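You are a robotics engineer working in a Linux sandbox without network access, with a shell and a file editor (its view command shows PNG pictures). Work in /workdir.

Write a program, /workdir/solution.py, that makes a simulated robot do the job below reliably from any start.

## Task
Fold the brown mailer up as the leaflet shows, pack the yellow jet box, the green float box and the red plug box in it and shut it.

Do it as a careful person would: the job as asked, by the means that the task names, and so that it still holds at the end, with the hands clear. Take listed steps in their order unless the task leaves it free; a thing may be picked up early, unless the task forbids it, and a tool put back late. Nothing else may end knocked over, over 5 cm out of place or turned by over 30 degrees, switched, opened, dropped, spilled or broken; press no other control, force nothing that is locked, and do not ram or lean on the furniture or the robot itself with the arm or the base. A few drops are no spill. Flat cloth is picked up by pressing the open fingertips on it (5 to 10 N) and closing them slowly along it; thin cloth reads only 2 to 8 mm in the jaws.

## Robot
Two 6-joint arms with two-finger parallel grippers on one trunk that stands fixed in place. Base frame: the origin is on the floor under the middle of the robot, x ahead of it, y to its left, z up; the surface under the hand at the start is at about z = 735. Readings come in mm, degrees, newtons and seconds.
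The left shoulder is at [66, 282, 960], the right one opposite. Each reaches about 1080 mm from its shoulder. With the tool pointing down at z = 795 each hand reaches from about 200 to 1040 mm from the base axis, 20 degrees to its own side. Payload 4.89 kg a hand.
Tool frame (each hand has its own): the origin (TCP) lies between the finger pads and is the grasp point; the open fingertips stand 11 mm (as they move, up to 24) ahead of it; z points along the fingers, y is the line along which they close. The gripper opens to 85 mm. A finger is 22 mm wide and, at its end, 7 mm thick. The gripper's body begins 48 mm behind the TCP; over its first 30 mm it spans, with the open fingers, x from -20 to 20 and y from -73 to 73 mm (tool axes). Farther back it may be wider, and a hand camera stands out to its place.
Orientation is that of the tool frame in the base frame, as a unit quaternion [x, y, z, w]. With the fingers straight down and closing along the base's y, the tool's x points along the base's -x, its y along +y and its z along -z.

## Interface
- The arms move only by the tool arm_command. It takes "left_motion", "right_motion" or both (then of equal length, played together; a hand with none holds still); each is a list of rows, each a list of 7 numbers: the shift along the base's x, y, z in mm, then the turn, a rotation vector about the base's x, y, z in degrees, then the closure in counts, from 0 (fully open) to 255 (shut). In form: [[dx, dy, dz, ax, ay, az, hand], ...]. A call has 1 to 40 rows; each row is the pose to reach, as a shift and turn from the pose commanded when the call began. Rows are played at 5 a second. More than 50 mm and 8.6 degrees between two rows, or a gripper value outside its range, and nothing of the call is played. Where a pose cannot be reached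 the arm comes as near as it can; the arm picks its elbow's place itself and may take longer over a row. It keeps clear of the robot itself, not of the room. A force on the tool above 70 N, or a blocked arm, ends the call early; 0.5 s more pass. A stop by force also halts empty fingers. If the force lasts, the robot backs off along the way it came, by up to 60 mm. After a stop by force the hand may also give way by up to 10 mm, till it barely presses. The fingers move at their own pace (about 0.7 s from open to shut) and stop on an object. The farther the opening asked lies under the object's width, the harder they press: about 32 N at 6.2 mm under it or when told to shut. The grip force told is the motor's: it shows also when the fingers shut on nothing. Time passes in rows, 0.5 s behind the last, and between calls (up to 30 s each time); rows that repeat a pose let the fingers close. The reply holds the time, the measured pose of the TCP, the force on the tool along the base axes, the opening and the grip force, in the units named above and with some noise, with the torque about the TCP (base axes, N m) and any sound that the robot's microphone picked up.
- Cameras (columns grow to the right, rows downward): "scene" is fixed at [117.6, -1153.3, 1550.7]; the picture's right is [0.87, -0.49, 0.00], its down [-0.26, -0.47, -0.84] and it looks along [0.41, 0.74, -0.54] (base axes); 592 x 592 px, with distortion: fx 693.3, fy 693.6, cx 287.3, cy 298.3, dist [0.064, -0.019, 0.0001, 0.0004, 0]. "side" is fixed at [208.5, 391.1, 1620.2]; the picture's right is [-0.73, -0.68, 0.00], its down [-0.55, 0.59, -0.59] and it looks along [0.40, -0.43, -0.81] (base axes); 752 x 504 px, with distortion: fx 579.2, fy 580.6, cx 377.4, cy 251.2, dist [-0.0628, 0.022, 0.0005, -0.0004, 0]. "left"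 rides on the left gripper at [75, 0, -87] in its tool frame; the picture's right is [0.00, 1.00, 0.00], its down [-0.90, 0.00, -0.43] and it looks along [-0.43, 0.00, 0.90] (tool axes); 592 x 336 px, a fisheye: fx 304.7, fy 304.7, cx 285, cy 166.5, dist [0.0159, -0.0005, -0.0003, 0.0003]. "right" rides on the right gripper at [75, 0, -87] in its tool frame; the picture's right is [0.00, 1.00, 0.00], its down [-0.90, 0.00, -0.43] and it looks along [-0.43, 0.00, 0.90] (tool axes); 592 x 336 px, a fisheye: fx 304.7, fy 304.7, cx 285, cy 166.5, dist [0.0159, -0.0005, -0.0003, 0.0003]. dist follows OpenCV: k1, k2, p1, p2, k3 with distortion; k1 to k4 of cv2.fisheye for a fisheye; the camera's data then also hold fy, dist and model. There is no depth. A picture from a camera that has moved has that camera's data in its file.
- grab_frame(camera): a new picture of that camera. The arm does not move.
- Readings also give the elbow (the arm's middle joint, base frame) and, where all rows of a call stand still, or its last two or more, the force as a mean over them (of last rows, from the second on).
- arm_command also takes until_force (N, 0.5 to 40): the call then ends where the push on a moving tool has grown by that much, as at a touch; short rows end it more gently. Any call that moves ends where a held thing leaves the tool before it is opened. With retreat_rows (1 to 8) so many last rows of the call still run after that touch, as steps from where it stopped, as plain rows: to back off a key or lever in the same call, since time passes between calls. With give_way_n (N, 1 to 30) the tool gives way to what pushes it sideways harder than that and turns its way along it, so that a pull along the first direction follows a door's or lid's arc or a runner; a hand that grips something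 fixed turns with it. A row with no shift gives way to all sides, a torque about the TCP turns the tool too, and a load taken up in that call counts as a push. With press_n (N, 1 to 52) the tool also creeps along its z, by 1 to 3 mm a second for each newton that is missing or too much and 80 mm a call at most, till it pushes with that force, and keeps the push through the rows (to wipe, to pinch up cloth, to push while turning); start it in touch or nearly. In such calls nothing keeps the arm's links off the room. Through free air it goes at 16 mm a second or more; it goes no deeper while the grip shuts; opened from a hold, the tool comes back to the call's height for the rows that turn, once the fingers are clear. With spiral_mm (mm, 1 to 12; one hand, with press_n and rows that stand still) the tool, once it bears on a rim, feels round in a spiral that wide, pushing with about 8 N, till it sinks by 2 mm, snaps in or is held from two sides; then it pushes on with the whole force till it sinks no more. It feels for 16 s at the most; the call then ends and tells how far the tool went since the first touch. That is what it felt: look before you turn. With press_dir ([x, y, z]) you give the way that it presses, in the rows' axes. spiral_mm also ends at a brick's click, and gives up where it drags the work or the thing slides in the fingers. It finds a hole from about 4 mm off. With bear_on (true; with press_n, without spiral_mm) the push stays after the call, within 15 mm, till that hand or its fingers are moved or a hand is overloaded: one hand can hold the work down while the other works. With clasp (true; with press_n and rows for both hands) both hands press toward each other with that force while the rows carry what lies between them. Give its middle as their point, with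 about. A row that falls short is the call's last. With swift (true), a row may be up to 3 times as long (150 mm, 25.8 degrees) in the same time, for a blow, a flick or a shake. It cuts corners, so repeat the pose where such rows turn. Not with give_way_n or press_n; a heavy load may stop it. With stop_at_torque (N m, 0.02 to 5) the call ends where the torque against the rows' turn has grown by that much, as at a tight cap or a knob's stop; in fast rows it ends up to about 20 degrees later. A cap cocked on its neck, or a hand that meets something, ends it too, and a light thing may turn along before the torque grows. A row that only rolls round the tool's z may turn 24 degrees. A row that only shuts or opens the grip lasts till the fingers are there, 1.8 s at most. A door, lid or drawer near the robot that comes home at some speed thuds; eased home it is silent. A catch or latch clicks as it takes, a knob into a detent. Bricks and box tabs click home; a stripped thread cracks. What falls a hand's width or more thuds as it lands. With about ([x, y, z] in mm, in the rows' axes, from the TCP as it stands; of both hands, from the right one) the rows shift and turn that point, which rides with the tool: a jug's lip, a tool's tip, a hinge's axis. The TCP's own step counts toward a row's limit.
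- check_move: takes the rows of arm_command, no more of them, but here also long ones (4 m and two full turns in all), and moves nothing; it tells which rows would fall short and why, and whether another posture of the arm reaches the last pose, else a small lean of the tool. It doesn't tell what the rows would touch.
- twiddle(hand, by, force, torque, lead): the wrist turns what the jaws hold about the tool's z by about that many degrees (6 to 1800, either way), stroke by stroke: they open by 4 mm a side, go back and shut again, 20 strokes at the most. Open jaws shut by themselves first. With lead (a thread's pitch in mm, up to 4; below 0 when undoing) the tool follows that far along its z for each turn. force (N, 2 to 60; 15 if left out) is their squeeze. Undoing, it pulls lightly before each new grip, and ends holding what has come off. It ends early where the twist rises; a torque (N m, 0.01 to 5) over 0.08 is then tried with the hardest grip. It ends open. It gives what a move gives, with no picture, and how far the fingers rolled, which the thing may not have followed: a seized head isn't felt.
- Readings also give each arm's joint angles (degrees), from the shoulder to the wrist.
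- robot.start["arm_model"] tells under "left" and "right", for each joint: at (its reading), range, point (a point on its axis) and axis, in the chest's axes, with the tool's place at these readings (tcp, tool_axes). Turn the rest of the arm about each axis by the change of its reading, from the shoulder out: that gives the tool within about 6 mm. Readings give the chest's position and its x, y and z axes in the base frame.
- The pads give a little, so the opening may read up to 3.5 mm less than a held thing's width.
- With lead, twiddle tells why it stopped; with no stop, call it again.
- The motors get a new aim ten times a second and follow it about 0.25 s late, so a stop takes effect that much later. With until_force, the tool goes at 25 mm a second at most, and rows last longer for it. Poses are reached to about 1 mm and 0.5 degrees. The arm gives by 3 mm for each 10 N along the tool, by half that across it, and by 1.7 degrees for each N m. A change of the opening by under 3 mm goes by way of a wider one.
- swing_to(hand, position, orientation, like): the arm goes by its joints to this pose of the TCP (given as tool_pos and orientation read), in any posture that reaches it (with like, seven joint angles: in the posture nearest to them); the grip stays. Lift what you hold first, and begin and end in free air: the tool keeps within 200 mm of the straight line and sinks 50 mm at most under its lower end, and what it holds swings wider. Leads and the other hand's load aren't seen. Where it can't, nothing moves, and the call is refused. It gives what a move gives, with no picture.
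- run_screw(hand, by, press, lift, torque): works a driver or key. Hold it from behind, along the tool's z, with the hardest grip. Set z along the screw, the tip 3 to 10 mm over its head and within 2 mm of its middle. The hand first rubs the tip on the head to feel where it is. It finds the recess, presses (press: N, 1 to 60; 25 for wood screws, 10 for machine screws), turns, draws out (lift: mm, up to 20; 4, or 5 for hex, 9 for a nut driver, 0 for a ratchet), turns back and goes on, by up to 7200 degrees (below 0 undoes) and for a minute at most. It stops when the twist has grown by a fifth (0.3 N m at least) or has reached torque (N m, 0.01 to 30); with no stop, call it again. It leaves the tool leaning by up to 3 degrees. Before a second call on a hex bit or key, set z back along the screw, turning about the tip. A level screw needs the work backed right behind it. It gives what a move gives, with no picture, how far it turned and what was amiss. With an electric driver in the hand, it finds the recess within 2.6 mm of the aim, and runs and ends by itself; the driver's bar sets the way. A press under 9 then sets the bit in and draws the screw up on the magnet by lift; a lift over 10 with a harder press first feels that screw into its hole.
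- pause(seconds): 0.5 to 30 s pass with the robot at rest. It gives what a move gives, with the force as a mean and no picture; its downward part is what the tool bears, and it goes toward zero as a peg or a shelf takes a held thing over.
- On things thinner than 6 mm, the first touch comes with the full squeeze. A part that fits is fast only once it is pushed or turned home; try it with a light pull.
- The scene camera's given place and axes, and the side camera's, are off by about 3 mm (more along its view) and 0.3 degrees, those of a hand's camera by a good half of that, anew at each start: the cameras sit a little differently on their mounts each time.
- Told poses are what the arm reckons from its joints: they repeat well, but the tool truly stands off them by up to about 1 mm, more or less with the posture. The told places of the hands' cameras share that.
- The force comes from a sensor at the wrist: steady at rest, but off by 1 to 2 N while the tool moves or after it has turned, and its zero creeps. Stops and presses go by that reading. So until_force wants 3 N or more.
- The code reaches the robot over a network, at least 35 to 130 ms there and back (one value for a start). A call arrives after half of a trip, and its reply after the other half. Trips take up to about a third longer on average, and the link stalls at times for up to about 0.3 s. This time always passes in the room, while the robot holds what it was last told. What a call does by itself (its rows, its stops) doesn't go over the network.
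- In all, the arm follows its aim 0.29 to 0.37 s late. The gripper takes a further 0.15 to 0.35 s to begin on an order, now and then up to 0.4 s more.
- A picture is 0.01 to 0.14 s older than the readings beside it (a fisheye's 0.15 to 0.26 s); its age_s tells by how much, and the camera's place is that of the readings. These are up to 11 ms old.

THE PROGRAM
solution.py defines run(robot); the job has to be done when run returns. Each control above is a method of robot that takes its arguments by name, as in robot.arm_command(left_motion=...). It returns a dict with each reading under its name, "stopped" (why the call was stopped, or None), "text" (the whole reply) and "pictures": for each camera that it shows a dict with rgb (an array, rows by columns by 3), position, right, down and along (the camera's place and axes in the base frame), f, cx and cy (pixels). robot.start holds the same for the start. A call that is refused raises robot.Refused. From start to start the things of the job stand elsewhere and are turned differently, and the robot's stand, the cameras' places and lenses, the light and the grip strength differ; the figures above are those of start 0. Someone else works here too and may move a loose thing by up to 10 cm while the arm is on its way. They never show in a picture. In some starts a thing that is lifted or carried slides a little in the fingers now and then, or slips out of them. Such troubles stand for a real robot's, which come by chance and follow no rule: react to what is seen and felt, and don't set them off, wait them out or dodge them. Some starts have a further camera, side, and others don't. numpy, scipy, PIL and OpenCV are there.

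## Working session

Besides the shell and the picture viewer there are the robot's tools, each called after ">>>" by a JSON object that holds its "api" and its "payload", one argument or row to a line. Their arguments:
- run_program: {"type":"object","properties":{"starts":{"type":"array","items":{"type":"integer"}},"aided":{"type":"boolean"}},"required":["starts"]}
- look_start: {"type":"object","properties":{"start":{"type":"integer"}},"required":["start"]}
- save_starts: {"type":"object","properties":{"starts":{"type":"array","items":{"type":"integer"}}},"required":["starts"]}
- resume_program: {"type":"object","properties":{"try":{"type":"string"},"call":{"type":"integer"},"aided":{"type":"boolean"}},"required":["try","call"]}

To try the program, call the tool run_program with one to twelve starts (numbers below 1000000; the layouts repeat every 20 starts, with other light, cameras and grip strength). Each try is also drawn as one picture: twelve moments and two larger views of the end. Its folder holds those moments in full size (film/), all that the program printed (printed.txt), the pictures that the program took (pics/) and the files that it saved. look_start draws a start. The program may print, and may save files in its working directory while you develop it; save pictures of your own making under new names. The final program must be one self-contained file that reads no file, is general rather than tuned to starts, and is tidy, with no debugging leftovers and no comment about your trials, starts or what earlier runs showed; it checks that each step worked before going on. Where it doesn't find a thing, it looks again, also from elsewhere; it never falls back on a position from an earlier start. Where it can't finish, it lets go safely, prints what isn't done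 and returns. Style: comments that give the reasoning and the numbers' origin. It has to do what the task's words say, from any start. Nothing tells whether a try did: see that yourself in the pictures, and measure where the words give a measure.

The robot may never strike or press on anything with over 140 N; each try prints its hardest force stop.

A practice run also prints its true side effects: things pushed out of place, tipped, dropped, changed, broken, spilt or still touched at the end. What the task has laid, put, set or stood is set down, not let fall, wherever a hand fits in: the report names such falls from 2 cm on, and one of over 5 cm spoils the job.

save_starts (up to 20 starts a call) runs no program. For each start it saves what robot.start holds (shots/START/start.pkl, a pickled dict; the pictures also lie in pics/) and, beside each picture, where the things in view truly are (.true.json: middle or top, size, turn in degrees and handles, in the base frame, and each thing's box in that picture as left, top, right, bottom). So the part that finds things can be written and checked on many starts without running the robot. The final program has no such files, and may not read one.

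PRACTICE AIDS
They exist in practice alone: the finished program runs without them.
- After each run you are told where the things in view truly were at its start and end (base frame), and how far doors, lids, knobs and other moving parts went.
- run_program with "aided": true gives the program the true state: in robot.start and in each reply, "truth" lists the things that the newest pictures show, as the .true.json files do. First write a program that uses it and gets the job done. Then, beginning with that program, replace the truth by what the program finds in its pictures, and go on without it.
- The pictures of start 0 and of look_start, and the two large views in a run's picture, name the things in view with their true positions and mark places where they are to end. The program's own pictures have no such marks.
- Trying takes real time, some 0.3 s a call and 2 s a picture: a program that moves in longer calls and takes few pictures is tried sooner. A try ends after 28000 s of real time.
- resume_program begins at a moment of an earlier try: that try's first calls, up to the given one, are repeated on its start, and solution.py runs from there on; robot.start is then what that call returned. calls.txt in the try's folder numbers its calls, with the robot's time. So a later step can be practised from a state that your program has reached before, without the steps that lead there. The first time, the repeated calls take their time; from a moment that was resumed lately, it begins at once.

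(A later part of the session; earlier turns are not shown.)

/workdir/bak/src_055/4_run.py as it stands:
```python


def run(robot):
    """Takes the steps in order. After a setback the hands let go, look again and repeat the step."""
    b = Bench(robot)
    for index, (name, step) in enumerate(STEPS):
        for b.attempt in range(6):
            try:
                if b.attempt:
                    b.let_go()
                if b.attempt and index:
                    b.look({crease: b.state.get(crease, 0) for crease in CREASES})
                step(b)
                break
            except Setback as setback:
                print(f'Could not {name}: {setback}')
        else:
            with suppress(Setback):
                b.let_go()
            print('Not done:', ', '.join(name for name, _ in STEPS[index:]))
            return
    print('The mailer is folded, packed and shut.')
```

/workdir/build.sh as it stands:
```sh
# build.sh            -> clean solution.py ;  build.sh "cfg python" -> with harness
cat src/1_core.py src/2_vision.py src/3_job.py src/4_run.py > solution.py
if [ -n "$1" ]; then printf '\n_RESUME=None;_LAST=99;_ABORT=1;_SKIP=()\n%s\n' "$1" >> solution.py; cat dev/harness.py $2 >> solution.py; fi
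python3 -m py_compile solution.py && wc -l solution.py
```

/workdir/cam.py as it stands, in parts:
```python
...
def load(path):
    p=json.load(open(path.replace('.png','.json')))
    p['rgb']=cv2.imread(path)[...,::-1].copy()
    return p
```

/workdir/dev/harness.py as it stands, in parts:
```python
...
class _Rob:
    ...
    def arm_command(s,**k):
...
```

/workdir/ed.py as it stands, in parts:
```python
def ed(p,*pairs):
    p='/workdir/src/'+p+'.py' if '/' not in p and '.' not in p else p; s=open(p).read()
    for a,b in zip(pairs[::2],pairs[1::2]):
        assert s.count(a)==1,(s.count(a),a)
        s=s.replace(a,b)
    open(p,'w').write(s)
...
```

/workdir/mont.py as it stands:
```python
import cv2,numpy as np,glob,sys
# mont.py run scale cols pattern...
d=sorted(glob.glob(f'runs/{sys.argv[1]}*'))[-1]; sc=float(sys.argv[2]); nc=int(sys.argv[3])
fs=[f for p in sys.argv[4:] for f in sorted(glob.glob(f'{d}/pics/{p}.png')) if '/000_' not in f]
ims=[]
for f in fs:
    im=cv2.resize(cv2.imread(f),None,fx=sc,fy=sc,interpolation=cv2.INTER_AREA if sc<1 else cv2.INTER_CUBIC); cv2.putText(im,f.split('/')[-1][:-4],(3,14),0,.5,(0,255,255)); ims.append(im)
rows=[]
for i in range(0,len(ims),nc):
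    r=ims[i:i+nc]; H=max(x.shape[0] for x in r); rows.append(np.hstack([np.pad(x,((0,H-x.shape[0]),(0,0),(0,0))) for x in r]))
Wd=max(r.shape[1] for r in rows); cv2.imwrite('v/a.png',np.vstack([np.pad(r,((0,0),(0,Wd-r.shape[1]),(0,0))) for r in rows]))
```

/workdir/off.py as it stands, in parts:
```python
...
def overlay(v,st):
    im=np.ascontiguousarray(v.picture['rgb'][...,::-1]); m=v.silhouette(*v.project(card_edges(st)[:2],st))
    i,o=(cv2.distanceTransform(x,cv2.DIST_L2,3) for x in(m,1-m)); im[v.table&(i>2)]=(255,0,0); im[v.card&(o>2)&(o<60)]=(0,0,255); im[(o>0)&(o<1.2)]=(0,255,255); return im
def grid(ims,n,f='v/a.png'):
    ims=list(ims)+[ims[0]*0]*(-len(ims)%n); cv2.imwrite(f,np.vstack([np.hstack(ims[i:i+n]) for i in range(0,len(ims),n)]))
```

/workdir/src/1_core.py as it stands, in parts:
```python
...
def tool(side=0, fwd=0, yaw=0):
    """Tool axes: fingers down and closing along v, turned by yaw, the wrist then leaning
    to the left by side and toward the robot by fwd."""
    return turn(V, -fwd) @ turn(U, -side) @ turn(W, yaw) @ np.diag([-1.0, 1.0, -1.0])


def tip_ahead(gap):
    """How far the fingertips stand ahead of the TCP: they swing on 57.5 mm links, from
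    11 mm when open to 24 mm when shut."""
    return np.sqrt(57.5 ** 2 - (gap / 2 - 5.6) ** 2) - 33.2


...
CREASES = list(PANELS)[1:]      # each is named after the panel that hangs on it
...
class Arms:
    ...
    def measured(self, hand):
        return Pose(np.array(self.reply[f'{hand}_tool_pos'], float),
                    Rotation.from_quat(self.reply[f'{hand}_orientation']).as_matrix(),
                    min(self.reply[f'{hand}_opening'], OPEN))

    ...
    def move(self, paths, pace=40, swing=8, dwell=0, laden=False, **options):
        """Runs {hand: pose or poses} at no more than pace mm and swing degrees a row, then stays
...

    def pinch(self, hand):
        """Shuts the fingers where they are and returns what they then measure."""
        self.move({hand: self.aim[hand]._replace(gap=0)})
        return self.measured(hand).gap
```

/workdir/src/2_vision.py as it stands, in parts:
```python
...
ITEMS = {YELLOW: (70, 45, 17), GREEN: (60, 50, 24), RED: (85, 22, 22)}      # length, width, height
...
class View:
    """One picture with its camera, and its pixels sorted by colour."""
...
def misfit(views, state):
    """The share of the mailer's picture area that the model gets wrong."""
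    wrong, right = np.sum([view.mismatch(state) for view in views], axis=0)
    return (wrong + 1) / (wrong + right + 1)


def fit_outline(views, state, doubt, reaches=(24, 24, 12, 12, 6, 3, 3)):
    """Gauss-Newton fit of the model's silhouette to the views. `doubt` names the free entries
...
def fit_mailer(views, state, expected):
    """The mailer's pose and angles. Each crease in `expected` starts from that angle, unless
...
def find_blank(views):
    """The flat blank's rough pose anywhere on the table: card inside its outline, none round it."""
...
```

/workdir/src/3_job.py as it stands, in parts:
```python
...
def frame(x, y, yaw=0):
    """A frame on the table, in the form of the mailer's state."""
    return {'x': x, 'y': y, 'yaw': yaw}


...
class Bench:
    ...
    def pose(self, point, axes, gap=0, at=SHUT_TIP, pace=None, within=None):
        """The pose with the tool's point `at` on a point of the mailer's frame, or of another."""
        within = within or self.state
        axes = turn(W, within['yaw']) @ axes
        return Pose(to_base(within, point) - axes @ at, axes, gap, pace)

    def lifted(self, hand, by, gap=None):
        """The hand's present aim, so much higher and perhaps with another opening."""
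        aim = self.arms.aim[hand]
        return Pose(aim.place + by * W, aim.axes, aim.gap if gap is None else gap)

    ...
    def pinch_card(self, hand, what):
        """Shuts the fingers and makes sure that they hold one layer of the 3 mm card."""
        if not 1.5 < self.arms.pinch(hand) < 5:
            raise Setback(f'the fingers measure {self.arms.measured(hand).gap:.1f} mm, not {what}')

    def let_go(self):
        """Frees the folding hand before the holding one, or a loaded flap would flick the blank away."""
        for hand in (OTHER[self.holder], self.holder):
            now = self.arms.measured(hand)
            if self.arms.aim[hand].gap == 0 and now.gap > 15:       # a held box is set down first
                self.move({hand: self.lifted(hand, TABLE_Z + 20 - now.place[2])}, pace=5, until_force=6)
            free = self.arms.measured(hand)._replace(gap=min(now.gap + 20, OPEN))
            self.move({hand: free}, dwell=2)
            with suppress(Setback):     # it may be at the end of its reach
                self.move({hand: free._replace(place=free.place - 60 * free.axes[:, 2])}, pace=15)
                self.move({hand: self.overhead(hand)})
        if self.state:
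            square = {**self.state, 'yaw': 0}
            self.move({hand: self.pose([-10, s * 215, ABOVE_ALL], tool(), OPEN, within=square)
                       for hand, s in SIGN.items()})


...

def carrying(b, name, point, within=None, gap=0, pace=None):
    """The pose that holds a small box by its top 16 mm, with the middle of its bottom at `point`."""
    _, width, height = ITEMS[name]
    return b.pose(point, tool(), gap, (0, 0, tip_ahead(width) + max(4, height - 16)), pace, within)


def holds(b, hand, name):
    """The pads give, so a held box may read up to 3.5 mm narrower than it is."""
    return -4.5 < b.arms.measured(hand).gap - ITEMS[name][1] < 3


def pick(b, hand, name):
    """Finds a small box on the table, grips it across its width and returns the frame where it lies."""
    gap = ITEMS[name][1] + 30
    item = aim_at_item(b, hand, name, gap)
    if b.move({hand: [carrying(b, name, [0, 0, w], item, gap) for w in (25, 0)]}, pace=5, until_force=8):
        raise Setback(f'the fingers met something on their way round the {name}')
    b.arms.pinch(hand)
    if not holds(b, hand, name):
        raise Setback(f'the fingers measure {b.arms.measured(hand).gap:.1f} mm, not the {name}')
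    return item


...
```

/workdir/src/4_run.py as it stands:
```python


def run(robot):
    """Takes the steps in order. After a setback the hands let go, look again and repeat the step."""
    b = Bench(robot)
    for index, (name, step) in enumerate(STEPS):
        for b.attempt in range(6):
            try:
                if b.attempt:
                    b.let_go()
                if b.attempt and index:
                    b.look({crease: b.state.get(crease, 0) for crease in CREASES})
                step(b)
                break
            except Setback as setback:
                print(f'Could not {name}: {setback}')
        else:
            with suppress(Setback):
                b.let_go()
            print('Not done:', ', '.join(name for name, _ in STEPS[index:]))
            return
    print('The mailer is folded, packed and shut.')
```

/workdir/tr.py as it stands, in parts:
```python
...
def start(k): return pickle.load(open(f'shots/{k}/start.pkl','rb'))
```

```bash
cd /workdir && python3 mont.py 055_start4004 0.8 3 '012_*' '017_*' '030_*' '035_*' '260_*' '264_*' '281_*' '286_*' '378_*'; grep -h "pick+" runs/04[3]_*/log.txt runs/03[0-9]_*/log.txt runs/05[2-4]*/log.txt 2>/dev/null | grep -o " o[0-9.]*" | awk '{x=substr($1,2)+0; if (x<52 && x>40) print x}' | sort -n | uniq -c | tr '\n' ' '
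```

```text
     13 43.9      10 44       3 44.1       3 44.3      24 44.4       9 44.5       2 44.6       1 46       1 46.4       1 46.7       1 47.1       4 47.2       2 47.3       2 47.6       1 47.9       3 48       2 48.1       1 48.4       2 48.7      22 48.8       3 48.9       2 49       3 49.1       4 49.2       2 49.3       1 49.6       1 50.8       1 51.8       4 51.9 
```

View /workdir/v/a.png

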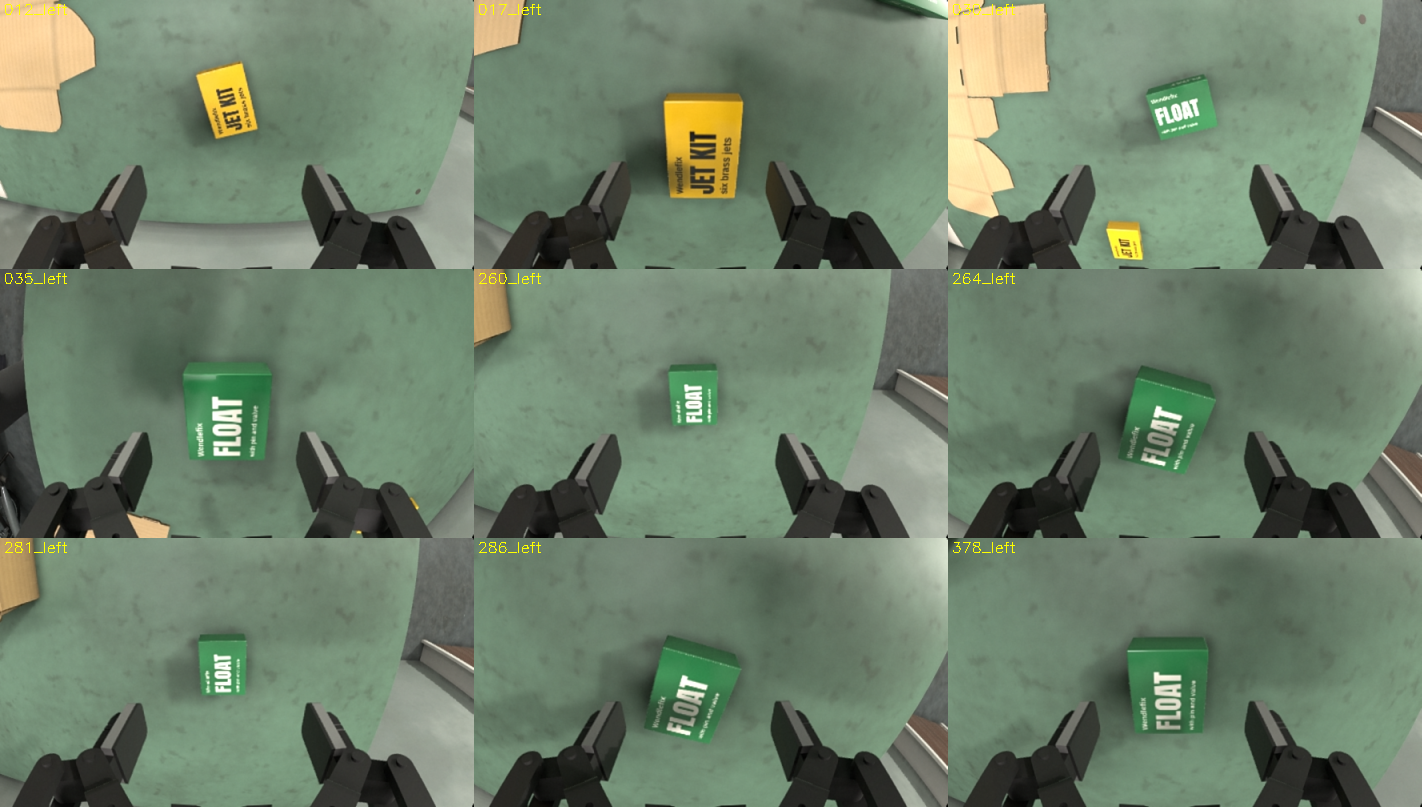

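```bash
cd /workdir && cat > solution.py <<'E'
def run(robot):
    def go(gap, n=3, dz=0):
        o = robot.arm_command(left_motion=[[0,0,dz,0,0,0,255*(1-gap/85)]]*n)
        extra=[l for l in o['text'].split('\n') if not l.startswith(('t:','left_','right_','chest','left j','right j'))]
        if gap<60: print(gap, o['left_opening'], o['left_grasp_force'], extra)
    print(robot.start['left_tool_pos'], robot.start['left_opening'])
    for gap in (49,48,47,46,45,44,42,0):
        go(gap,1); go(gap,20); go(80)
E
```

```text
(no output)
```

>>> {"api": "resume_program", "payload": {
  "try": "055_start4004",
  "call": 29
}}

```text
start 4004: the program ran to its end; ended at 118 s after 24 calls; force stops 0; side effects: none; picture: runs/056_start4004/film.png
truly, at the start (base frame, mm): brown mailer middle [562.0, -25.0, 736.0], turned -94.0 degrees; yellow jet box middle [810.0, 238.0, 743.0], turned -166.0 degrees; brown mailer inside top [566.0, -26.0, 738.0], turned -94.0 degrees; green float box middle [646.0, 343.0, 747.0], turned 105.0 degrees; red plug box middle [647.0, -239.0, 746.0], turned 112.0 degrees; brown mailer left inner wall middle [576.0, 166.0, 736.0], turned to 0.0 degrees (shut 90.0, open 0.0); brown mailer right outer wall middle [553.0, -146.0, 736.0], turned to -0.0 degrees (shut 90.0, open 0.0); brown mailer left wall top middle [573.0, 131.0, 736.0], turned to 0.0 degrees (shut 90.0, open 0.0); brown mailer right wall top middle [550.0, -182.0, 736.0], turned to 0.0 degrees (shut 90.0, open 0.0); brown mailer left back ear middle [655.0, 77.0, 736.0], turned to 0.0 degrees (shut 90.0, open 0.0); brown mailer left lid wing middle [740.0, 63.0, 736.0], turned to 0.0 degrees (shut 90.0, open 0.0); brown mailer right inner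 wall middle [547.0, -217.0, 736.0], turned to 0.0 degrees (shut 90.0, open 0.0); brown mailer right front ear middle [469.0, -127.0, 736.0], turned to -0.0 degrees (shut 90.0, open 0.0); brown mailer right back ear middle [638.0, -140.0, 736.0], turned to 0.0 degrees (shut 90.0, open 0.0); brown mailer left outer wall middle [571.0, 95.0, 736.0], turned to -0.0 degrees (shut 90.0, open 0.0); brown mailer front wall middle [476.0, -19.0, 736.0], turned to -0.0 degrees (shut 90.0, open 0.0)
truly, at the end (base frame, mm): brown mailer middle [562.0, -25.0, 736.0], turned -94.0 degrees; yellow jet box middle [857.0, 260.0, 743.0], turned 180.0 degrees; brown mailer inside top [566.0, -26.0, 738.0], turned -94.0 degrees; green float box middle [643.0, 342.0, 747.0], turned 106.0 degrees; red plug box middle [647.0, -239.0, 746.0], turned 112.0 degrees; brown mailer left inner wall middle [576.0, 166.0, 736.0], turned to 0.0 degrees (shut 90.0, open 0.0); brown mailer left wall top middle [573.0, 131.0, 736.0], turned to 0.0 degrees (shut 90.0, open 0.0); brown mailer left outer wall middle [571.0, 95.0, 736.0], turned to -0.0 degrees (shut 90.0, open 0.0); brown mailer left back ear middle [655.0, 77.0, 736.0], turned to 0.0 degrees (shut 90.0, open 0.0); brown mailer left lid wing middle [740.0, 63.0, 736.0], turned to 0.0 degrees (shut 90.0, open 0.0); brown mailer left front ear middle [485.0, 90.0, 736.0], turned to -0.0 degrees (shut 90.0, open 0.0); brown mailer right inner wall middle [547.0, -217.0, 736.0], turned to 0.0 degrees (shut 90.0, open 0.0); brown mailer right wall top middle [550.0, -182.0, 736.0], turned to 0.0 degrees (shut 90.0, open 0.0); brown mailer right outer wall middle [553.0, -146.0, 736.0], turned to -0.0 degrees (shut 90.0, open 0.0); brown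 mailer right front ear middle [469.0, -127.0, 736.0], turned to -0.0 degrees (shut 90.0, open 0.0); brown mailer back wall middle [648.0, -32.0, 736.0], turned to -0.0 degrees (shut 90.0, open 0.0)
truly, parts that move: brown mailer left inner wall turns from 90 (shut) to 0 (open) degrees: 0 at the start, 0 to 0 on the way, 0 at the end; brown mailer right outer wall turns from 90 (shut) to 0 (open) degrees: -0 at the start, -0 to -0 on the way, -0 at the end; brown mailer left wall top turns from 90 (shut) to 0 (open) degrees: 0 at the start, 0 to 0 on the way, 0 at the end; brown mailer right wall top turns from 90 (shut) to 0 (open) degrees: 0 at the start, 0 to 0 on the way, 0 at the end; brown mailer left back ear turns from 90 (shut) to 0 (open) degrees: 0 at the start, 0 to 0 on the way, 0 at the end; brown mailer left lid wing turns from 90 (shut) to 0 (open) degrees: 0 at the start, 0 to 0 on the way, 0 at the end; brown mailer right inner wall turns from 90 (shut) to 0 (open) degrees: 0 at the start, 0 to 0 on the way, 0 at the end; brown mailer right front ear turns from 90 (shut) to 0 (open) degrees: -0 at the start, -0 to -0 on the way, -0 at the end
[641.8, 344.2, 764.0] 79.9
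49 50.4 3.9 []
49 50.4 4.1 []
48 50.0 6.2 []
48 50.0 6.2 []
47 49.6 11.2 []
47 49.6 11.4 []
46 49.6 15.9 []
46 49.6 15.5 []
45 49.1 21.1 []
45 49.1 21.8 []
44 49.1 23.8 []
44 49.1 23.5 []
42 48.9 32.0 []
42 48.9 32.5 []
0 46.1 39.7 []
0 46.1 39.3 []
```

```bash
cd /workdir; grep -l "def reseat" -r bak runs/*/solution.py | tail -2; f=$(grep -l "def reseat" runs/*/solution.py | tail -1); sed -n '/^def reseat/,/^def pack/p' $f | head -50; cat dev/drop.py; cat pk.sh; ls runs/055_start4015/pics | grep png | tail -14 | tr '\n' ' '
```

```text
runs/038_start28/solution.py
runs/039_start28/solution.py
def reseat(b, hand, name):
    """Takes up a box that has fallen into the mailer, to set it down properly."""
    u, v, floor = SLOTS[name]
    view, = b.views_from({hand: b.pose([-10, v, 130], tool(), OPEN)})
    found = fit_item(view, b.state, name, b.spots[name], floor)
    if found is None or abs(wrap(found[2] - b.state['yaw'], 180)) > 20:
        raise Setback(f'the {name} lies askew in the mailer')
    item, gap = frame(*found), ITEMS[name][1] + 9
    b.move({hand: carrying(b, name, [0, 0, RIM + 10], item, gap)})
    grip(b, hand, name, item, floor, gap)
    set_in(b, hand, name, [carrying(b, name, [0, 0, floor + 30], item), carrying(b, name, [u, v, floor + 30])])


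def pack(b, name):
_ci=carry_in
def carry_in(b,hand,name):
    if name[:3] not in _DROP: return _ci(b,hand,name)
    v=_DROP[name[:3]]; s=SIGN[hand]; fu,fv=b.beside_mailer(name); rw=fu,s*max(abs(fv),225)
    b.move({hand: b.pose([*rw, 185], tool(), OPEN)}); item=pick(b,hand,name)
    b.move({hand:[carrying(b,name,[0,0,35],item)]+[carrying(b,name,p) for p in((*rw,35),(0,s*215,35),(-5,s*190,83),(-5,v,83))]},pace=30,laden=True)
    _DROP.pop(name[:3]); b.move({hand:b.lifted(hand,0,ITEMS[name][1]+15)},dwell=3); b.move({hand:b.lifted(hand,15)}); raise Setback('DROPPED')
d=${1:-$(ls -d runs/* | tail -1)}; grep "STEP\|SETB\|push_clear\|set_down+9\|STOP\|TXT\|None\|carry_in+5.*=\[" $d/log.txt | sed 's/ e\[[^]]*\]//g; s/|[lr]\[-1[01],-*[12][569][0-9],18[0-9]\][^o]*o[0-9.]*//; s/STOP:.\{31\}\(.\{16\}\).\{23\}/STOP:\1/; s/ real.*//' | cut -c1-190
286_left.png 287_right.png 298_left.png 299_right.png 310_left.png 311_right.png 325_left.png 326_right.png 337_left.png 338_right.png 351_left.png 352_right.png 354_left.png 355_right.png 
```

```bash
cd /workdir && python3 mont.py 055_start4015 0.8 2 '298_*' '299_*' '310_*' '311_*' '325_*' '326_*'; grep -n -A18 "^def draw" runs/04[0-2]*/solution.py | cut -d- -f3- | head -60; cat off.py
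```

```text
runs/041_start28/solution.py:1071:def draw_clear(b, hand, u, v):
    """A fingertip on a box that has fallen beside a wall draws it to where the jaws have room."""
    s = SIGN[hand]
    above, below = (b.pose([min(u, -2), v, w], tool(s * 15, 0, -s * 90), at=(11, 0, SHUT_TIP[2]))
                    for w in (110, 8))      # at no greater u, so that the wrist clears the lid
    b.move({hand: [b.lifted(hand, 0, 0)] * 4 + [above]})
    if b.move({hand: below}, pace=5, until_force=5):
        pressed, outward = b.lifted(hand, -2), turn(W, b.state['yaw']) @ V * s * min(190 - s * v, 80)
        b.move({hand: [pressed, pressed._replace(place=pressed.place + outward)]}, pace=5, until_force=25)
    b.move({hand: b.lifted(hand, 90)})


def pack(b, name):
    """Goes on until the box is seen to lie in the mailer."""
    for _ in range(7):
        if not b.spot(name, b.views):
            seen = b.spot(name, scan_table(b))
            b.let_go()
            b.look({})

runs/042_start28/solution.py:1071:def draw_clear(b, hand, u, v):
    """A fingertip on a box that has fallen beside a wall draws it to where the jaws have room."""
    s = SIGN[hand]
    u, v = min(u, -2), s * max(s * v, 114)      # the wrist has to clear the lid, and the finger the wall
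    above, below = (b.pose([u, v, w], tool(s * 15, 0, -s * 90), at=(11, 0, SHUT_TIP[2])) for w in (110, 8))
    b.move({hand: [b.lifted(hand, 0, 0)] * 4 + [above]})
    if b.move({hand: below}, pace=5, until_force=5):
        pressed, outward = b.lifted(hand, -2), turn(W, b.state['yaw']) @ V * s * min(190 - s * v, 80)
        b.move({hand: [pressed, pressed._replace(place=pressed.place + outward)]}, pace=5, until_force=25)
    b.move({hand: b.lifted(hand, 90)})


def pack(b, name):
    """Goes on until the box is seen to lie in the mailer."""
    for _ in range(7):
        if not b.spot(name, b.views):
            seen = b.spot(name, scan_table(b))
            b.let_go()
            b.look({})
# offline access to logged looks: from off import *; L=looks('030_start16'); vs=views(L[i])
import pickle,glob,json
exec(''.join(open(f'/workdir/src/{n}.py').read() for n in('1_core','2_vision','3_job')))
def looks(d):
    d=d if '/' in d else 'runs/'+d; L=pickle.load(open(d+'/looks.pkl','rb')); fs=[f for f in sorted(glob.glob(d+'/pics/*.png')) if '/000_' not in f]
    for l in L: l['files']=[fs[n] for n in l['pics']]; l['run']=d[5:]
    return L
def views(l):
    out=[]
    for f in l['files']:
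        p=json.load(open(f[:-3]+'json')); p['rgb']=cv2.imread(f)[...,::-1]; c=f.split('_')[-1][:-4]; out.append(View(c,p,l['colours'][c]))
    return out
def overlay(v,st):
    im=np.ascontiguousarray(v.picture['rgb'][...,::-1]); m=v.silhouette(*v.project(card_edges(st)[:2],st))
    i,o=(cv2.distanceTransform(x,cv2.DIST_L2,3) for x in(m,1-m)); im[v.table&(i>2)]=(255,0,0); im[v.card&(o>2)&(o<60)]=(0,0,255); im[(o>0)&(o<1.2)]=(0,255,255); return im
def grid(ims,n,f='v/a.png'):
    ims=list(ims)+[ims[0]*0]*(-len(ims)%n); cv2.imwrite(f,np.vstack([np.hstack(ims[i:i+n]) for i in range(0,len(ims),n)]))
```

View /workdir/v/a.png

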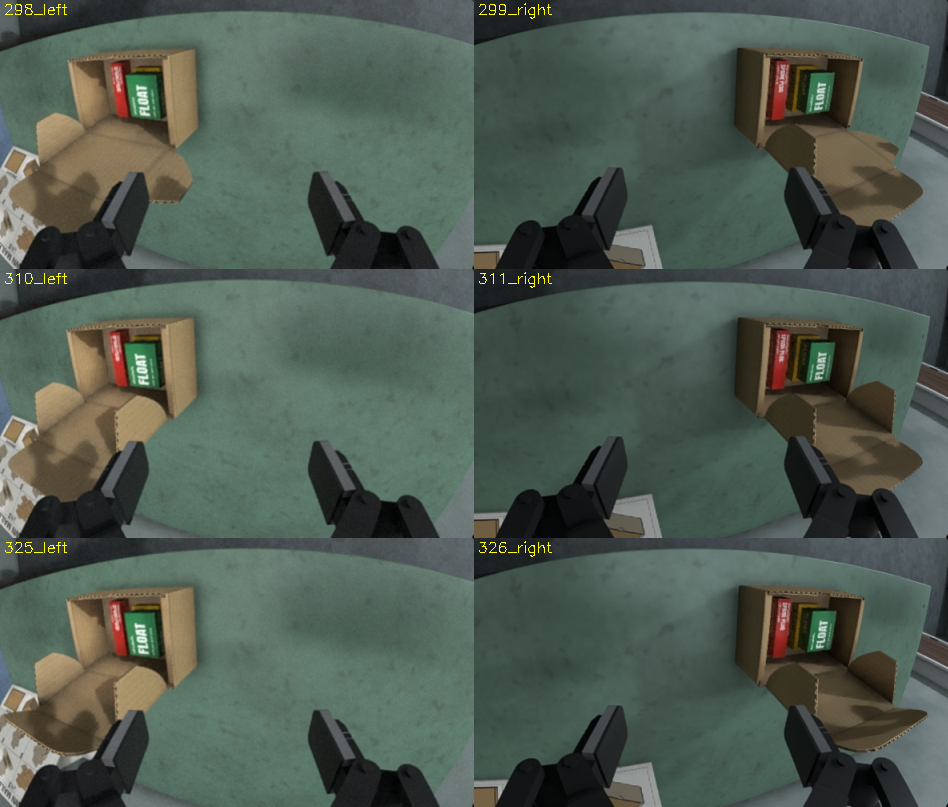

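```bash
cd /workdir && grep grab runs/055_start4015/calls.txt | tail -14 | tr '\n' ';'; cat > seq.py <<'E'
# seq.py RUN N : refit the last N looks of a clean run
import sys
from off import *
run=sys.argv[1]; col={}
fs=[f for f in sorted(glob.glob(f'runs/{run}/pics/*.png')) if '/000_' not in f]
def V_(f):
    p=json.load(open(f[:-3]+'json')); p['rgb']=cv2.imread(f)[...,::-1]; c=f.split('_')[-1][:-4]; v=View(c,p,col.get(c)); col[c]=v.table_colour; v.f=f.split('/')[-1]; return v
vs=[V_(f) for f in fs]
i=[i for i in range(len(vs)-5) if all(abs(vs[i+k].picture['right'][0])>.9 for k in range(4)) and [v.camera[0] for v in vs[i:i+6]]==list('lrlrlr')][-1]
mounts={(h,k):1.5 if k<3 else .2 for h in HANDS for k in range(6)}
st=fit_outline(vs[i:i+6],fit_outline(vs[i-2:i],find_blank(vs[i-2:i]),frame(30,30,10)),{**frame(10,10,3),'front':2,**mounts})
d=pickle.load(open('runs/043_start40/step12.pkl','rb')); st={**st,**{c:d['state'][c] for c in CREASES}}
E_=eval(sys.argv[2]); n=len(E_)
for k,e in enumerate(E_):
    pair=vs[len(vs)-2*n+2*k:][:2]; st=fit_mailer(pair,st,e); print(pair[0].f,{c:round(float(st[c]),1) for c in('x','y','yaw','back','lid','tuck','left wing','right wing')},round(misfit(pair,st),3))
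E
python3 seq.py 055_start4015 "[{},{'right wing':90},{'left wing':90},{'tuck':30,'lid':0},{'lid':-18,'tuck':67},{'lid':90,'tuck':90},{}]"; for d in runs/043_*; do python3 - $d <<'E'
import pickle,sys
d=pickle.load(open(sys.argv[1]+'/step14.pkl','rb')); print(sys.argv[1],[(k,round(d['state'][k]),round(d['truth'].get(k,-999))) for k in('x','y','back','lid','tuck')])
E
done; sed -n '/STEP 14/,/STEP 15/p' runs/043_start40/log.txt | cut -c1-200
```

```text
245 486.7 s grab_frame;246 486.8 s grab_frame;256 516.5 s grab_frame;257 516.6 s grab_frame;267 545.8 s grab_frame;268 545.9 s grab_frame;281 575.6 s grab_frame;282 575.7 s grab_frame;292 605.7 s grab_frame;293 605.8 s grab_frame;305 637.5 s grab_frame;306 637.6 s grab_frame;308 640.3 s grab_frame;309 640.4 s grab_frame;286_left.png {'x': 527.0, 'y': -49.0, 'yaw': -0.4, 'back': 84.4, 'lid': 1.2, 'tuck': 13.6, 'left wing': 1.8, 'right wing': 1.8} 0.013
298_left.png {'x': 526.9, 'y': -48.8, 'yaw': -0.4, 'back': 84.9, 'lid': 1.9, 'tuck': 3.9, 'left wing': 0.2, 'right wing': 91.5} 0.013
310_left.png {'x': 527.4, 'y': -48.8, 'yaw': -0.3, 'back': 85.3, 'lid': 1.4, 'tuck': 4.3, 'left wing': 93.1, 'right wing': 91.9} 0.012
325_left.png {'x': 527.3, 'y': -49.0, 'yaw': -0.3, 'back': 85.4, 'lid': -0.3, 'tuck': 31.2, 'left wing': 92.4, 'right wing': 92.3} 0.028
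337_left.png {'x': 528.6, 'y': -48.9, 'yaw': 0.2, 'back': 86.1, 'lid': -17.3, 'tuck': 67.9, 'left wing': 92.6, 'right wing': 92.2} 0.021
351_left.png {'x': 528.6, 'y': -49.1, 'yaw': 0.2, 'back': 89.9, 'lid': 84.5, 'tuck': 90.1, 'left wing': 92.5, 'right wing': 92.0} 0.0
354_left.png {'x': 528.9, 'y': -51.2, 'yaw': -0.1, 'back': 89.9, 'lid': 88.4, 'tuck': 86.9, 'left wing': 92.4, 'right wing': 91.9} 0.005
runs/043_start21 [('x', 607, 607), ('y', 95, 94), ('back', 85, 85), ('lid', 1, 2), ('tuck', 5, 4)]
runs/043_start25 [('x', 474, 474), ('y', 96, 95), ('back', 86, 86), ('lid', 1, 1), ('tuck', 6, 4)]
runs/043_start27 [('x', 520, 520), ('y', -5, -5), ('back', 86, 85), ('lid', 0, 1), ('tuck', 7, 5)]
runs/043_start29 [('x', 569, 568), ('y', 46, 46), ('back', 86, 85), ('lid', 1, 1), ('tuck', 5, 5)]
runs/043_start34 [('x', 514, 514), ('y', 85, 86), ('back', 86, 86), ('lid', 0, 0), ('tuck', 5, 5)]
runs/043_start36 [('x', 572, 571), ('y', 148, 149), ('back', 86, 85), ('lid', -2, 1), ('tuck', 8, 4)]
runs/043_start38 [('x', 486, 486), ('y', -62, -62), ('back', 86, 85), ('lid', 1, 1), ('tuck', 5, 4)]
runs/043_start39 [('x', 610, 610), ('y', 94, 93), ('back', 87, 85), ('lid', -2, 1), ('tuck', 8, 4)]
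runs/043_start40 [('x', 608, 608), ('y', 90, 89), ('back', 87, 86), ('lid', -1, 1), ('tuck', 7, 4)]
runs/043_start42 [('x', 654, 654), ('y', 117, 117), ('back', 86, 85), ('lid', -1, 1), ('tuck', 8, 4)]
STEP 14 fold the tuck try 0 call 274 real 1246
275 hold_ridge+3 t=560 |r[-6,-92,61] e[0.3,0.3,7.7] F[-2,2,15] o57.0 
276 fold_tuck+10 t=564 |l[64,0,204] e[0.2,0.1,0.7] F[2,1,0] o85.1 
277 pinch_card+1 t=566 |l[64,1,204] e[0.1,0.8,0.1] F[2,2,0] o3.0 yel=[610,107,747,-175,0] T=6
278 fold_tuck+12 t=572 |l[110,1,145] e[-0.3,0.9,2.4] F[2,3,5] o3.0 x=609 y=90 yel=[611,107,746,-175,0] gre=[611,108,767,5,0] red=[613,61,749,5,0] Lid=-44 T=121
279 fold_tuck+13 t=574 |l[58,1,186] e[-0.1,0.9,0.4] F[3,6,2] o3.0 y=89 yel=[611,107,747,-175,0] gre=[610,107,767,5,0] Lid=-9 T=71
280 fold_tuck+14 t=575 |l[58,1,185] e[-0.4,0.7,-0.3] F[1,3,0] o40.0 yel=[611,107,746,-175,0] gre=[610,108,767,5,0] Lid=-17 T=67
281 fold_tuck+15 t=578 |l[-10,170,226] e[-0.2,-0.2,0.5] F[1,0,0] o40.0 
282 lift_spread+2 t=579 |r[-7,-93,103] e[-0.6,0.1,-0.6] F[0,2,-3] o67.7 
283 look+2 t=583 |l[-10,195,185] e[0.2,0.4,0.0] F[0,0,0] o85.1 |r[-10,-195,185] e[-0.1,0.3,-0.1] F[0,0,-2] o85.1 
LOOK [57, 58] x-0.1 y+1.2 yaw+0.2 Lfe=83/90 Li=90/86 Rfe=83/90 misfit=0.019
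STEP 15 shut the lid try 0 call 285 real 1311
```

```bash
cd /workdir && cat ed.py && python3 - <<'E'
from ed import *
ed('3_job',
"""def carrying(b, name, point, within=None, gap=0, pace=None):
    \"\"\"The pose that holds a small box by its top 16 mm, with the middle of its bottom at `point`.\"\"\"
    _, width, height = ITEMS[name]
    return b.pose(point, tool(), gap, (0, 0, tip_ahead(width) + max(4, height - 16)), pace, within)
""",
"""def carrying(b, name, point, within=None, gap=None, pace=None):
    \"\"\"The pose that holds a small box by its top 16 mm, with the middle of its bottom at `point`.
    Asked to 5 mm under its width, the jaws press with about 20 N; their full squeeze can crush it.\"\"\"
    _, width, height = ITEMS[name]
    return b.pose(point, tool(), gap or width - 5, (0, 0, tip_ahead(width) + max(4, height - 16)), pace, within)
""",
"""    \"\"\"The pads give, so a held box may read up to 3.5 mm narrower than it is.\"\"\"
    return -4.5 < b.arms.measured(hand).gap - ITEMS[name][1] < 3
""",
"""    \"\"\"The pads give, so a held box may read up to 3.5 mm narrower than it is.\"\"\"
    return -3.5 < b.arms.measured(hand).gap - ITEMS[name][1] < 3
""",
"""    b.arms.pinch(hand)
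    if not holds(b, hand, name):""",
"""    b.move({hand: carrying(b, name, [0, 0, 0], item)}, dwell=2)
    if not holds(b, hand, name):""",
"""            if self.arms.aim[hand].gap == 0 and now.gap > 15:       # a held box is set down first
""",
"""            if 15 < self.arms.aim[hand].gap < now.gap - 2:      # a held box is set down first
""",
"""        if not 1.5 < self.arms.pinch(hand) < 5:
""",
"""        self.move({hand: self.lifted(hand, 0, 0)})
        if not 1.5 < self.arms.measured(hand).gap < 5:
""")
ed('1_core',
"""
    def pinch(self, hand):
        \"\"\"Shuts the fingers where they are and returns what they then measure.\"\"\"
        self.move({hand: self.aim[hand]._replace(gap=0)})
        return self.measured(hand).gap
""","")
E
grep -n "pinch(" src/*.py; python3 mkresume.py 055_start4015 14 311; sh build.sh "_ABORT=3;_LAST=14;_RESUME=('055_start4015',14)"; sed -n 268,282p runs/055_start4015/calls.txt | tr '\n' ';'
```

```text
def ed(p,*pairs):
    p='/workdir/src/'+p+'.py' if '/' not in p and '.' not in p else p; s=open(p).read()
    for a,b in zip(pairs[::2],pairs[1::2]):
        assert s.count(a)==1,(s.count(a),a)
        s=s.replace(a,b)
    open(p,'w').write(s)
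def func(p,name,new):
    """replace top-level def `name` (up to the next top-level statement)"""
    import re
    p='/workdir/src/'+p+'.py'; s=open(p).read()
    m=re.search(r'^(def|class) '+name+r'\b.*?(?=\n\n\n\S|\Z)',s,re.S|re.M); assert m,name
    open(p,'w').write((s[:m.start()]+new.strip('\n')+(s[m.end():] or '\n')) if new else s[:m.start()]+s[m.end()+3:])
{'x': 527.4, 'y': -48.8, 'yaw': -0.3, ('left', 0): -0.4, ('left', 1): -1.6, ('left', 2): 3.1, ('left', 3): -0.0, ('left', 4): 0.0, ('left', 5): -0.1, ('right', 0): -1.9, ('right', 1): -0.5, ('right', 2): -0.7, ('right', 3): -0.3, ('right', 4): 0.1, ('right', 5): -0.3}
1367 solution.py
268 545.9 s grab_frame;269 553.6 s arm_command;270 558.6 s arm_command;271 560.7 s arm_command;272 561.7 s arm_command;273 563.0 s arm_command;274 564.6 s arm_command;275 565.8 s arm_command;276 567.1 s arm_command;277 568.7 s arm_command;278 570.4 s arm_command;279 573.8 s arm_command;280 575.5 s arm_command;281 575.6 s grab_frame;282 575.7 s grab_frame;
```

>>> {"api": "resume_program", "payload": {
  "try": "055_start4015",
  "call": 268,
  "aided": true
}}

```text
start 4015: the program ran to its end; ended at 574 s after 11 calls; force stops 0; side effects: none; picture: runs/057_start4015/film.png
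truly, at the start (base frame, mm): brown mailer middle [600.0, 39.0, 736.0], turned -88.0 degrees; yellow jet box middle [500.0, 207.0, 743.0], turned -21.0 degrees; brown mailer inside top [604.0, 40.0, 738.0], turned -88.0 degrees; green float box middle [718.0, 289.0, 747.0], turned -166.0 degrees; red plug box middle [567.0, -466.0, 746.0], turned -22.0 degrees; mailer leaflet middle [836.0, -485.0, 868.0], turned -89.0 degrees; brown mailer left inner wall middle [594.0, 231.0, 736.0], turned to 0.0 degrees (shut 90.0, open 0.0); brown mailer left wall top middle [595.0, 196.0, 736.0], turned to 0.0 degrees (shut 90.0, open 0.0); brown mailer left back ear middle [682.0, 151.0, 736.0], turned to 0.0 degrees (shut 90.0, open 0.0); brown mailer left outer wall middle [596.0, 160.0, 736.0], turned to -0.0 degrees (shut 90.0, open 0.0); brown mailer left lid wing middle [768.0, 146.0, 736.0], turned to 0.0 degrees (shut 90.0, open 0.0); brown mailer left front ear middle [512.0, 145.0, 736.0], turned to -0.0 degrees (shut 90.0, open 0.0); brown mailer right inner wall middle [607.0, -152.0, 736.0], turned to 0.0 degrees (shut 90.0, open 0.0); brown mailer right wall top middle [606.0, -117.0, 736.0], turned to 0.0 degrees (shut 90.0, open 0.0); brown mailer back wall middle [687.0, 42.0, 736.0], turned to -0.0 degrees (shut 90.0, open 0.0); brown mailer lid middle [772.0, 45.0, 736.0], turned to -0.0 degrees (shut 90.0, open 0.0)
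truly, at the end (base frame, mm): brown mailer middle [529.0, -49.0, 736.0], turned -90.0 degrees; yellow jet box middle [531.0, -28.0, 746.0], turned 0.0 degrees; brown mailer inside top [533.0, -49.0, 738.0], turned -90.0 degrees; green float box middle [531.0, -19.0, 767.0], turned -179.0 degrees; red plug box middle [531.0, -80.0, 749.0], turned 0.0 degrees; brown mailer right lid wing middle [586.0, -126.0, 859.0], turned to 90.1 degrees (shut 90.0, open 0.0); brown mailer left lid wing middle [586.0, 28.0, 859.0], turned to 90.2 degrees (shut 90.0, open 0.0); brown mailer right wall top middle [529.0, -135.0, 801.0], turned to 91.1 degrees (shut 90.0, open 0.0); brown mailer left wall top middle [528.0, 36.0, 801.0], turned to 92.8 degrees (shut 90.0, open 0.0); brown mailer right outer wall middle [529.0, -138.0, 769.0], turned to 89.6 degrees (shut 90.0, open 0.0); brown mailer left outer wall middle [528.0, 39.0, 769.0], turned to 89.6 degrees (shut 90.0, open 0.0); brown mailer right front ear middle [498.0, -135.0, 768.0], turned to 89.5 degrees (shut 90.0, open 0.0); brown mailer right inner wall middle [529.0, -131.0, 769.0], turned to 88.3 degrees (shut 90.0, open 0.0); brown mailer left front ear middle [498.0, 36.0, 768.0], turned to 89.5 degrees (shut 90.0, open 0.0); brown mailer left inner wall middle [528.0, 32.0, 769.0], turned to 86.5 degrees (shut 90.0, open 0.0); brown mailer right back ear middle [562.0, -134.0, 770.0], turned to 89.4 degrees (shut 90.0, open 0.0)
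truly, parts that move: brown mailer left inner wall turns from 90 (shut) to 0 (open) degrees: 0 at the start, 0 to 132 on the way, 86.5 at the end; brown mailer left wall top turns from 90 (shut) to 0 (open) degrees: 0 at the start, 0 to 93 on the way, 92.8 at the end; brown mailer left back ear turns from 90 (shut) to 0 (open) degrees: 0 at the start, -71.4 to 153.1 on the way, 89.4 at the end; brown mailer left outer wall turns from 90 (shut) to 0 (open) degrees: -0 at the start, -0 to 90.4 on the way, 89.6 at the end; brown mailer left lid wing turns from 90 (shut) to 0 (open) degrees: 0 at the start, 0 to 159.4 on the way, 90.2 at the end; brown mailer left front ear turns from 90 (shut) to 0 (open) degrees: -0 at the start, -72.1 to 157.9 on the way, 89.5 at the end; brown mailer right inner wall turns from 90 (shut) to 0 (open) degrees: 0 at the start, 0 to 109.5 on the way, 88.3 at the end; brown mailer right wall top turns from 90 (shut) to 0 (open) degrees: 0 at the start, -0.9 to 92.8 on the way, 91.1 at the end
```

```bash
cd /workdir && cut -c1-220 runs/057_start4015/log.txt; for s in 4000 4003 4006 4015; do awk '$4=="grab_frame"{t=$2;g=1;next} g{printf "%.1f ", $2-t; g=0}' runs/055_start$s/calls.txt | tail -c 60; echo; done
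```

```text
STEP 14 fold the tuck try 0 call 311 real 1176
312 hold_ridge+3 t=550 |l[-6,92,61] e[0.4,-0.1,7.4] F[-6,0,15] o56.6 F=90 B=85 T=4
313 fold_tuck+10 t=555 |r[64,0,204] e[-0.7,0.4,-0.1] F[0,1,1] o85.0 
314 pinch_card+2 t=557 |r[64,0,203] e[-0.6,-0.1,-0.4] F[1,0,1] o2.7 Lid=2
315 fold_tuck+13 t=563 |r[110,0,145] e[-0.5,0.2,3.0] F[2,2,4] o3.1 x=529 yel=[531,-28,746,0,0] gre=[531,-19,767,-179,0] red=[531,-80,749,0,0] Lid=-44 T=120
316 fold_tuck+14 t=564 |r[58,0,186] e[-0.9,-0.0,0.3] F[3,0,2] o2.7 Lid=-8 T=71
317 fold_tuck+15 t=566 |r[58,0,185] e[-0.6,-0.1,-0.6] F[1,1,-1] o40.2 Lid=-16 T=66
318 fold_tuck+16 t=569 |r[-11,-170,225] e[-0.9,0.3,-0.1] F[1,0,0] o40.2 
319 lift_spread+2 t=570 |l[-6,93,103] e[-0.2,0.1,-0.1] F[-4,-1,-2] o67.1 
320 look+3 t=574 |l[-10,195,185] e[0.0,0.1,0.1] F[-1,0,-2] o85.0 |r[-10,-195,184] e[0.2,0.1,-0.6] F[0,0,0] o84.6 Rbe=89
LOOK [0, 1] x-0.0 y-0.3 yaw+0.2 Lfe=82/90 Li=91/86 Rfe=82/90 misfit=0.028
2.2 1.7 2.6 2.4 2.1 2.5 2.5 2.7 2.5 5.1 5.1 5.5 5.7 2.6 2.0 
2.4 2.1 2.4 2.9 2.1 2.4 2.0 3.3 2.4 5.0 5.0 4.9 5.0 2.6 2.0 
2.1 2.0 2.4 2.5 2.1 2.5 2.5 1.8 2.2 5.0 5.1 4.9 5.7 2.6 2.1 
2.5 1.4 4.9 2.1 2.2 4.9 1.6 2.2 7.9 7.9 7.7 6.3 5.0 2.6 2.1 
```

```bash
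cd /workdir && sed -n '/^def calibrate/,/^def hold_side/p' src/3_job.py; cat > seq.py <<'E'
# seq.py RUN [extra looks dict idx->expected] : replay all looks of a clean run
import sys
from off import *
def load(run):
    col={}
    fs=[f for f in sorted(glob.glob(f'runs/{run}/pics/*.png')) if '/000_' not in f]
    def V_(f):
        p=json.load(open(f[:-3]+'json')); p['rgb']=cv2.imread(f)[...,::-1]; c=f.split('_')[-1][:-4]; v=View(c,p,col.get(c)); col[c]=v.table_colour; v.f=f.split('/')[-1]; return v
    vs=[V_(f) for f in fs]
    pairs=[(a,b) for a,b in zip(vs,vs[1:]) if a.camera=='left' and b.camera=='right' and int(b.f[:3])==int(a.f[:3])+1]
    return pairs
def chain(run,show=True):
    pairs=load(run); nums=[int(p[0].f[:3]) for p in pairs]
    i=[i for i in range(2,len(pairs)-3) if nums[i+2]-nums[i]<=9 and nums[i+3]-nums[i+2]>12 and nums[i]-nums[i-1]<6][0]
    mounts={(h,k):1.5 if k<3 else .2 for h in HANDS for k in range(6)}
    st=fit_outline([v for p in pairs[i:i+3] for v in p],fit_outline(pairs[i-1],find_blank(pairs[i-1]),frame(30,30,10)),{**frame(10,10,3),'front':2,**mounts})
    E_=[{'back':70,'tuck':10},{'front':45}]+[{w:91,f'left {w} ear':-35,f'right {w} ear':-35} for w in('back','front')]+[{f'{h} back ear':90,f'{h} front ear':90} for h in HANDS]+[{f'{h} {p}':90 for p in('outer','top','inner')} for h in HANDS[::-1]]+[{}]*3+[{'right wing':90},{'left wing':90},{'lid':-18,'tuck':67},{'lid':90,'tuck':90},{}]
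    out=[]
    for pair,e in zip(pairs[i+3:],E_):
        st=fit_mailer(pair,st,e); out.append((pair,st))
        if show: print(pair[0].f[:3],*[f'{st[c]:.0f}' for c in('x','y','yaw')],'|',*[f'{st[c]:.0f}' for c in CREASES],round(misfit(pair,st),3))
    return out
if __name__=='__main__':
    print(CREASES); out=chain(sys.argv[1])
    grid([overlay(v,out[k][1]) for k in eval(sys.argv[2]) for v in out[k][0]],2)
E
python3 seq.py 055_start4015 "(7,9,12)"
```

```text
def calibrate(b):
    """Finds each hand camera's error on its mount (stated as about 1.5 mm and 0.2 degrees): it
    turns with the wrist, while the blank lies still."""
    views = [view for yaw, u, height in ((80, -20, 240), (-90, 20, 150)) for view in b.views_from(
        {hand: b.pose([u, s * 160, height], tool(s * 5, 0, s * yaw), OPEN) for hand, s in SIGN.items()})]
    views += b.views_from({hand: b.home(hand) for hand in HANDS})
    mounts = {(hand, k): 1.5 if k < 3 else 0.2 for hand in HANDS for k in range(6)}
    b.state = fit_outline(views, b.state, {**frame(10, 10, 3), 'front': 2, **mounts})
    if max(misfit([view], b.state) for view in views) > 0.1:
        raise Setback('the blank did not lie still')


# ---------------------------------------------------------------- holding the mailer

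def hold_side_flap(b):
['front', 'back', 'lid', 'tuck', 'left front ear', 'left back ear', 'left wing', 'left outer', 'left top', 'left inner', 'right front ear', 'right back ear', 'right wing', 'right outer', 'right top', 'right inner']
081 523 -50 -0 | -2 69 1 12 0 0 -0 1 -1 -2 1 -1 1 1 -1 -1 0.001
089 524 -50 -1 | 45 69 1 13 -1 0 0 2 -2 -2 -0 -1 1 2 -1 -2 0.001
101 524 -50 -1 | 44 92 1 13 -1 -33 1 1 -1 -1 -0 -34 1 1 -1 -1 0.006
112 526 -50 -1 | 91 92 1 13 -34 -33 1 1 -1 -1 -34 -34 1 1 -1 -1 0.007
130 526 -50 -1 | 90 83 9 32 90 89 -6 1 -1 -2 -34 -33 -6 1 -1 -1 0.075
148 526 -49 -1 | 87 84 2 44 90 88 -1 1 -1 -2 90 87 -1 2 -1 -2 0.068
180 527 -49 -1 | 88 85 2 44 90 89 -1 2 -1 -3 89 87 -0 89 90 90 0.083
213 527 -48 -1 | 89 85 1 43 89 89 0 90 91 90 89 87 -0 89 91 90 0.102
231 527 -48 -1 | 89 85 2 44 88 88 -0 90 92 90 88 86 -0 89 91 90 0.113Traceback (most recent call last):
  File "/workdir/seq.py", line 24, in <module>
    print(CREASES); out=chain(sys.argv[1])
                        ~~~~~^^^^^^^^^^^^^
  File "/workdir/seq.py", line 20, in chain
    st=fit_mailer(pair,st,e); out.append((pair,st))
  File "<string>", line 426, in fit_mailer
off.Setback: the mailer does not look as it should
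```

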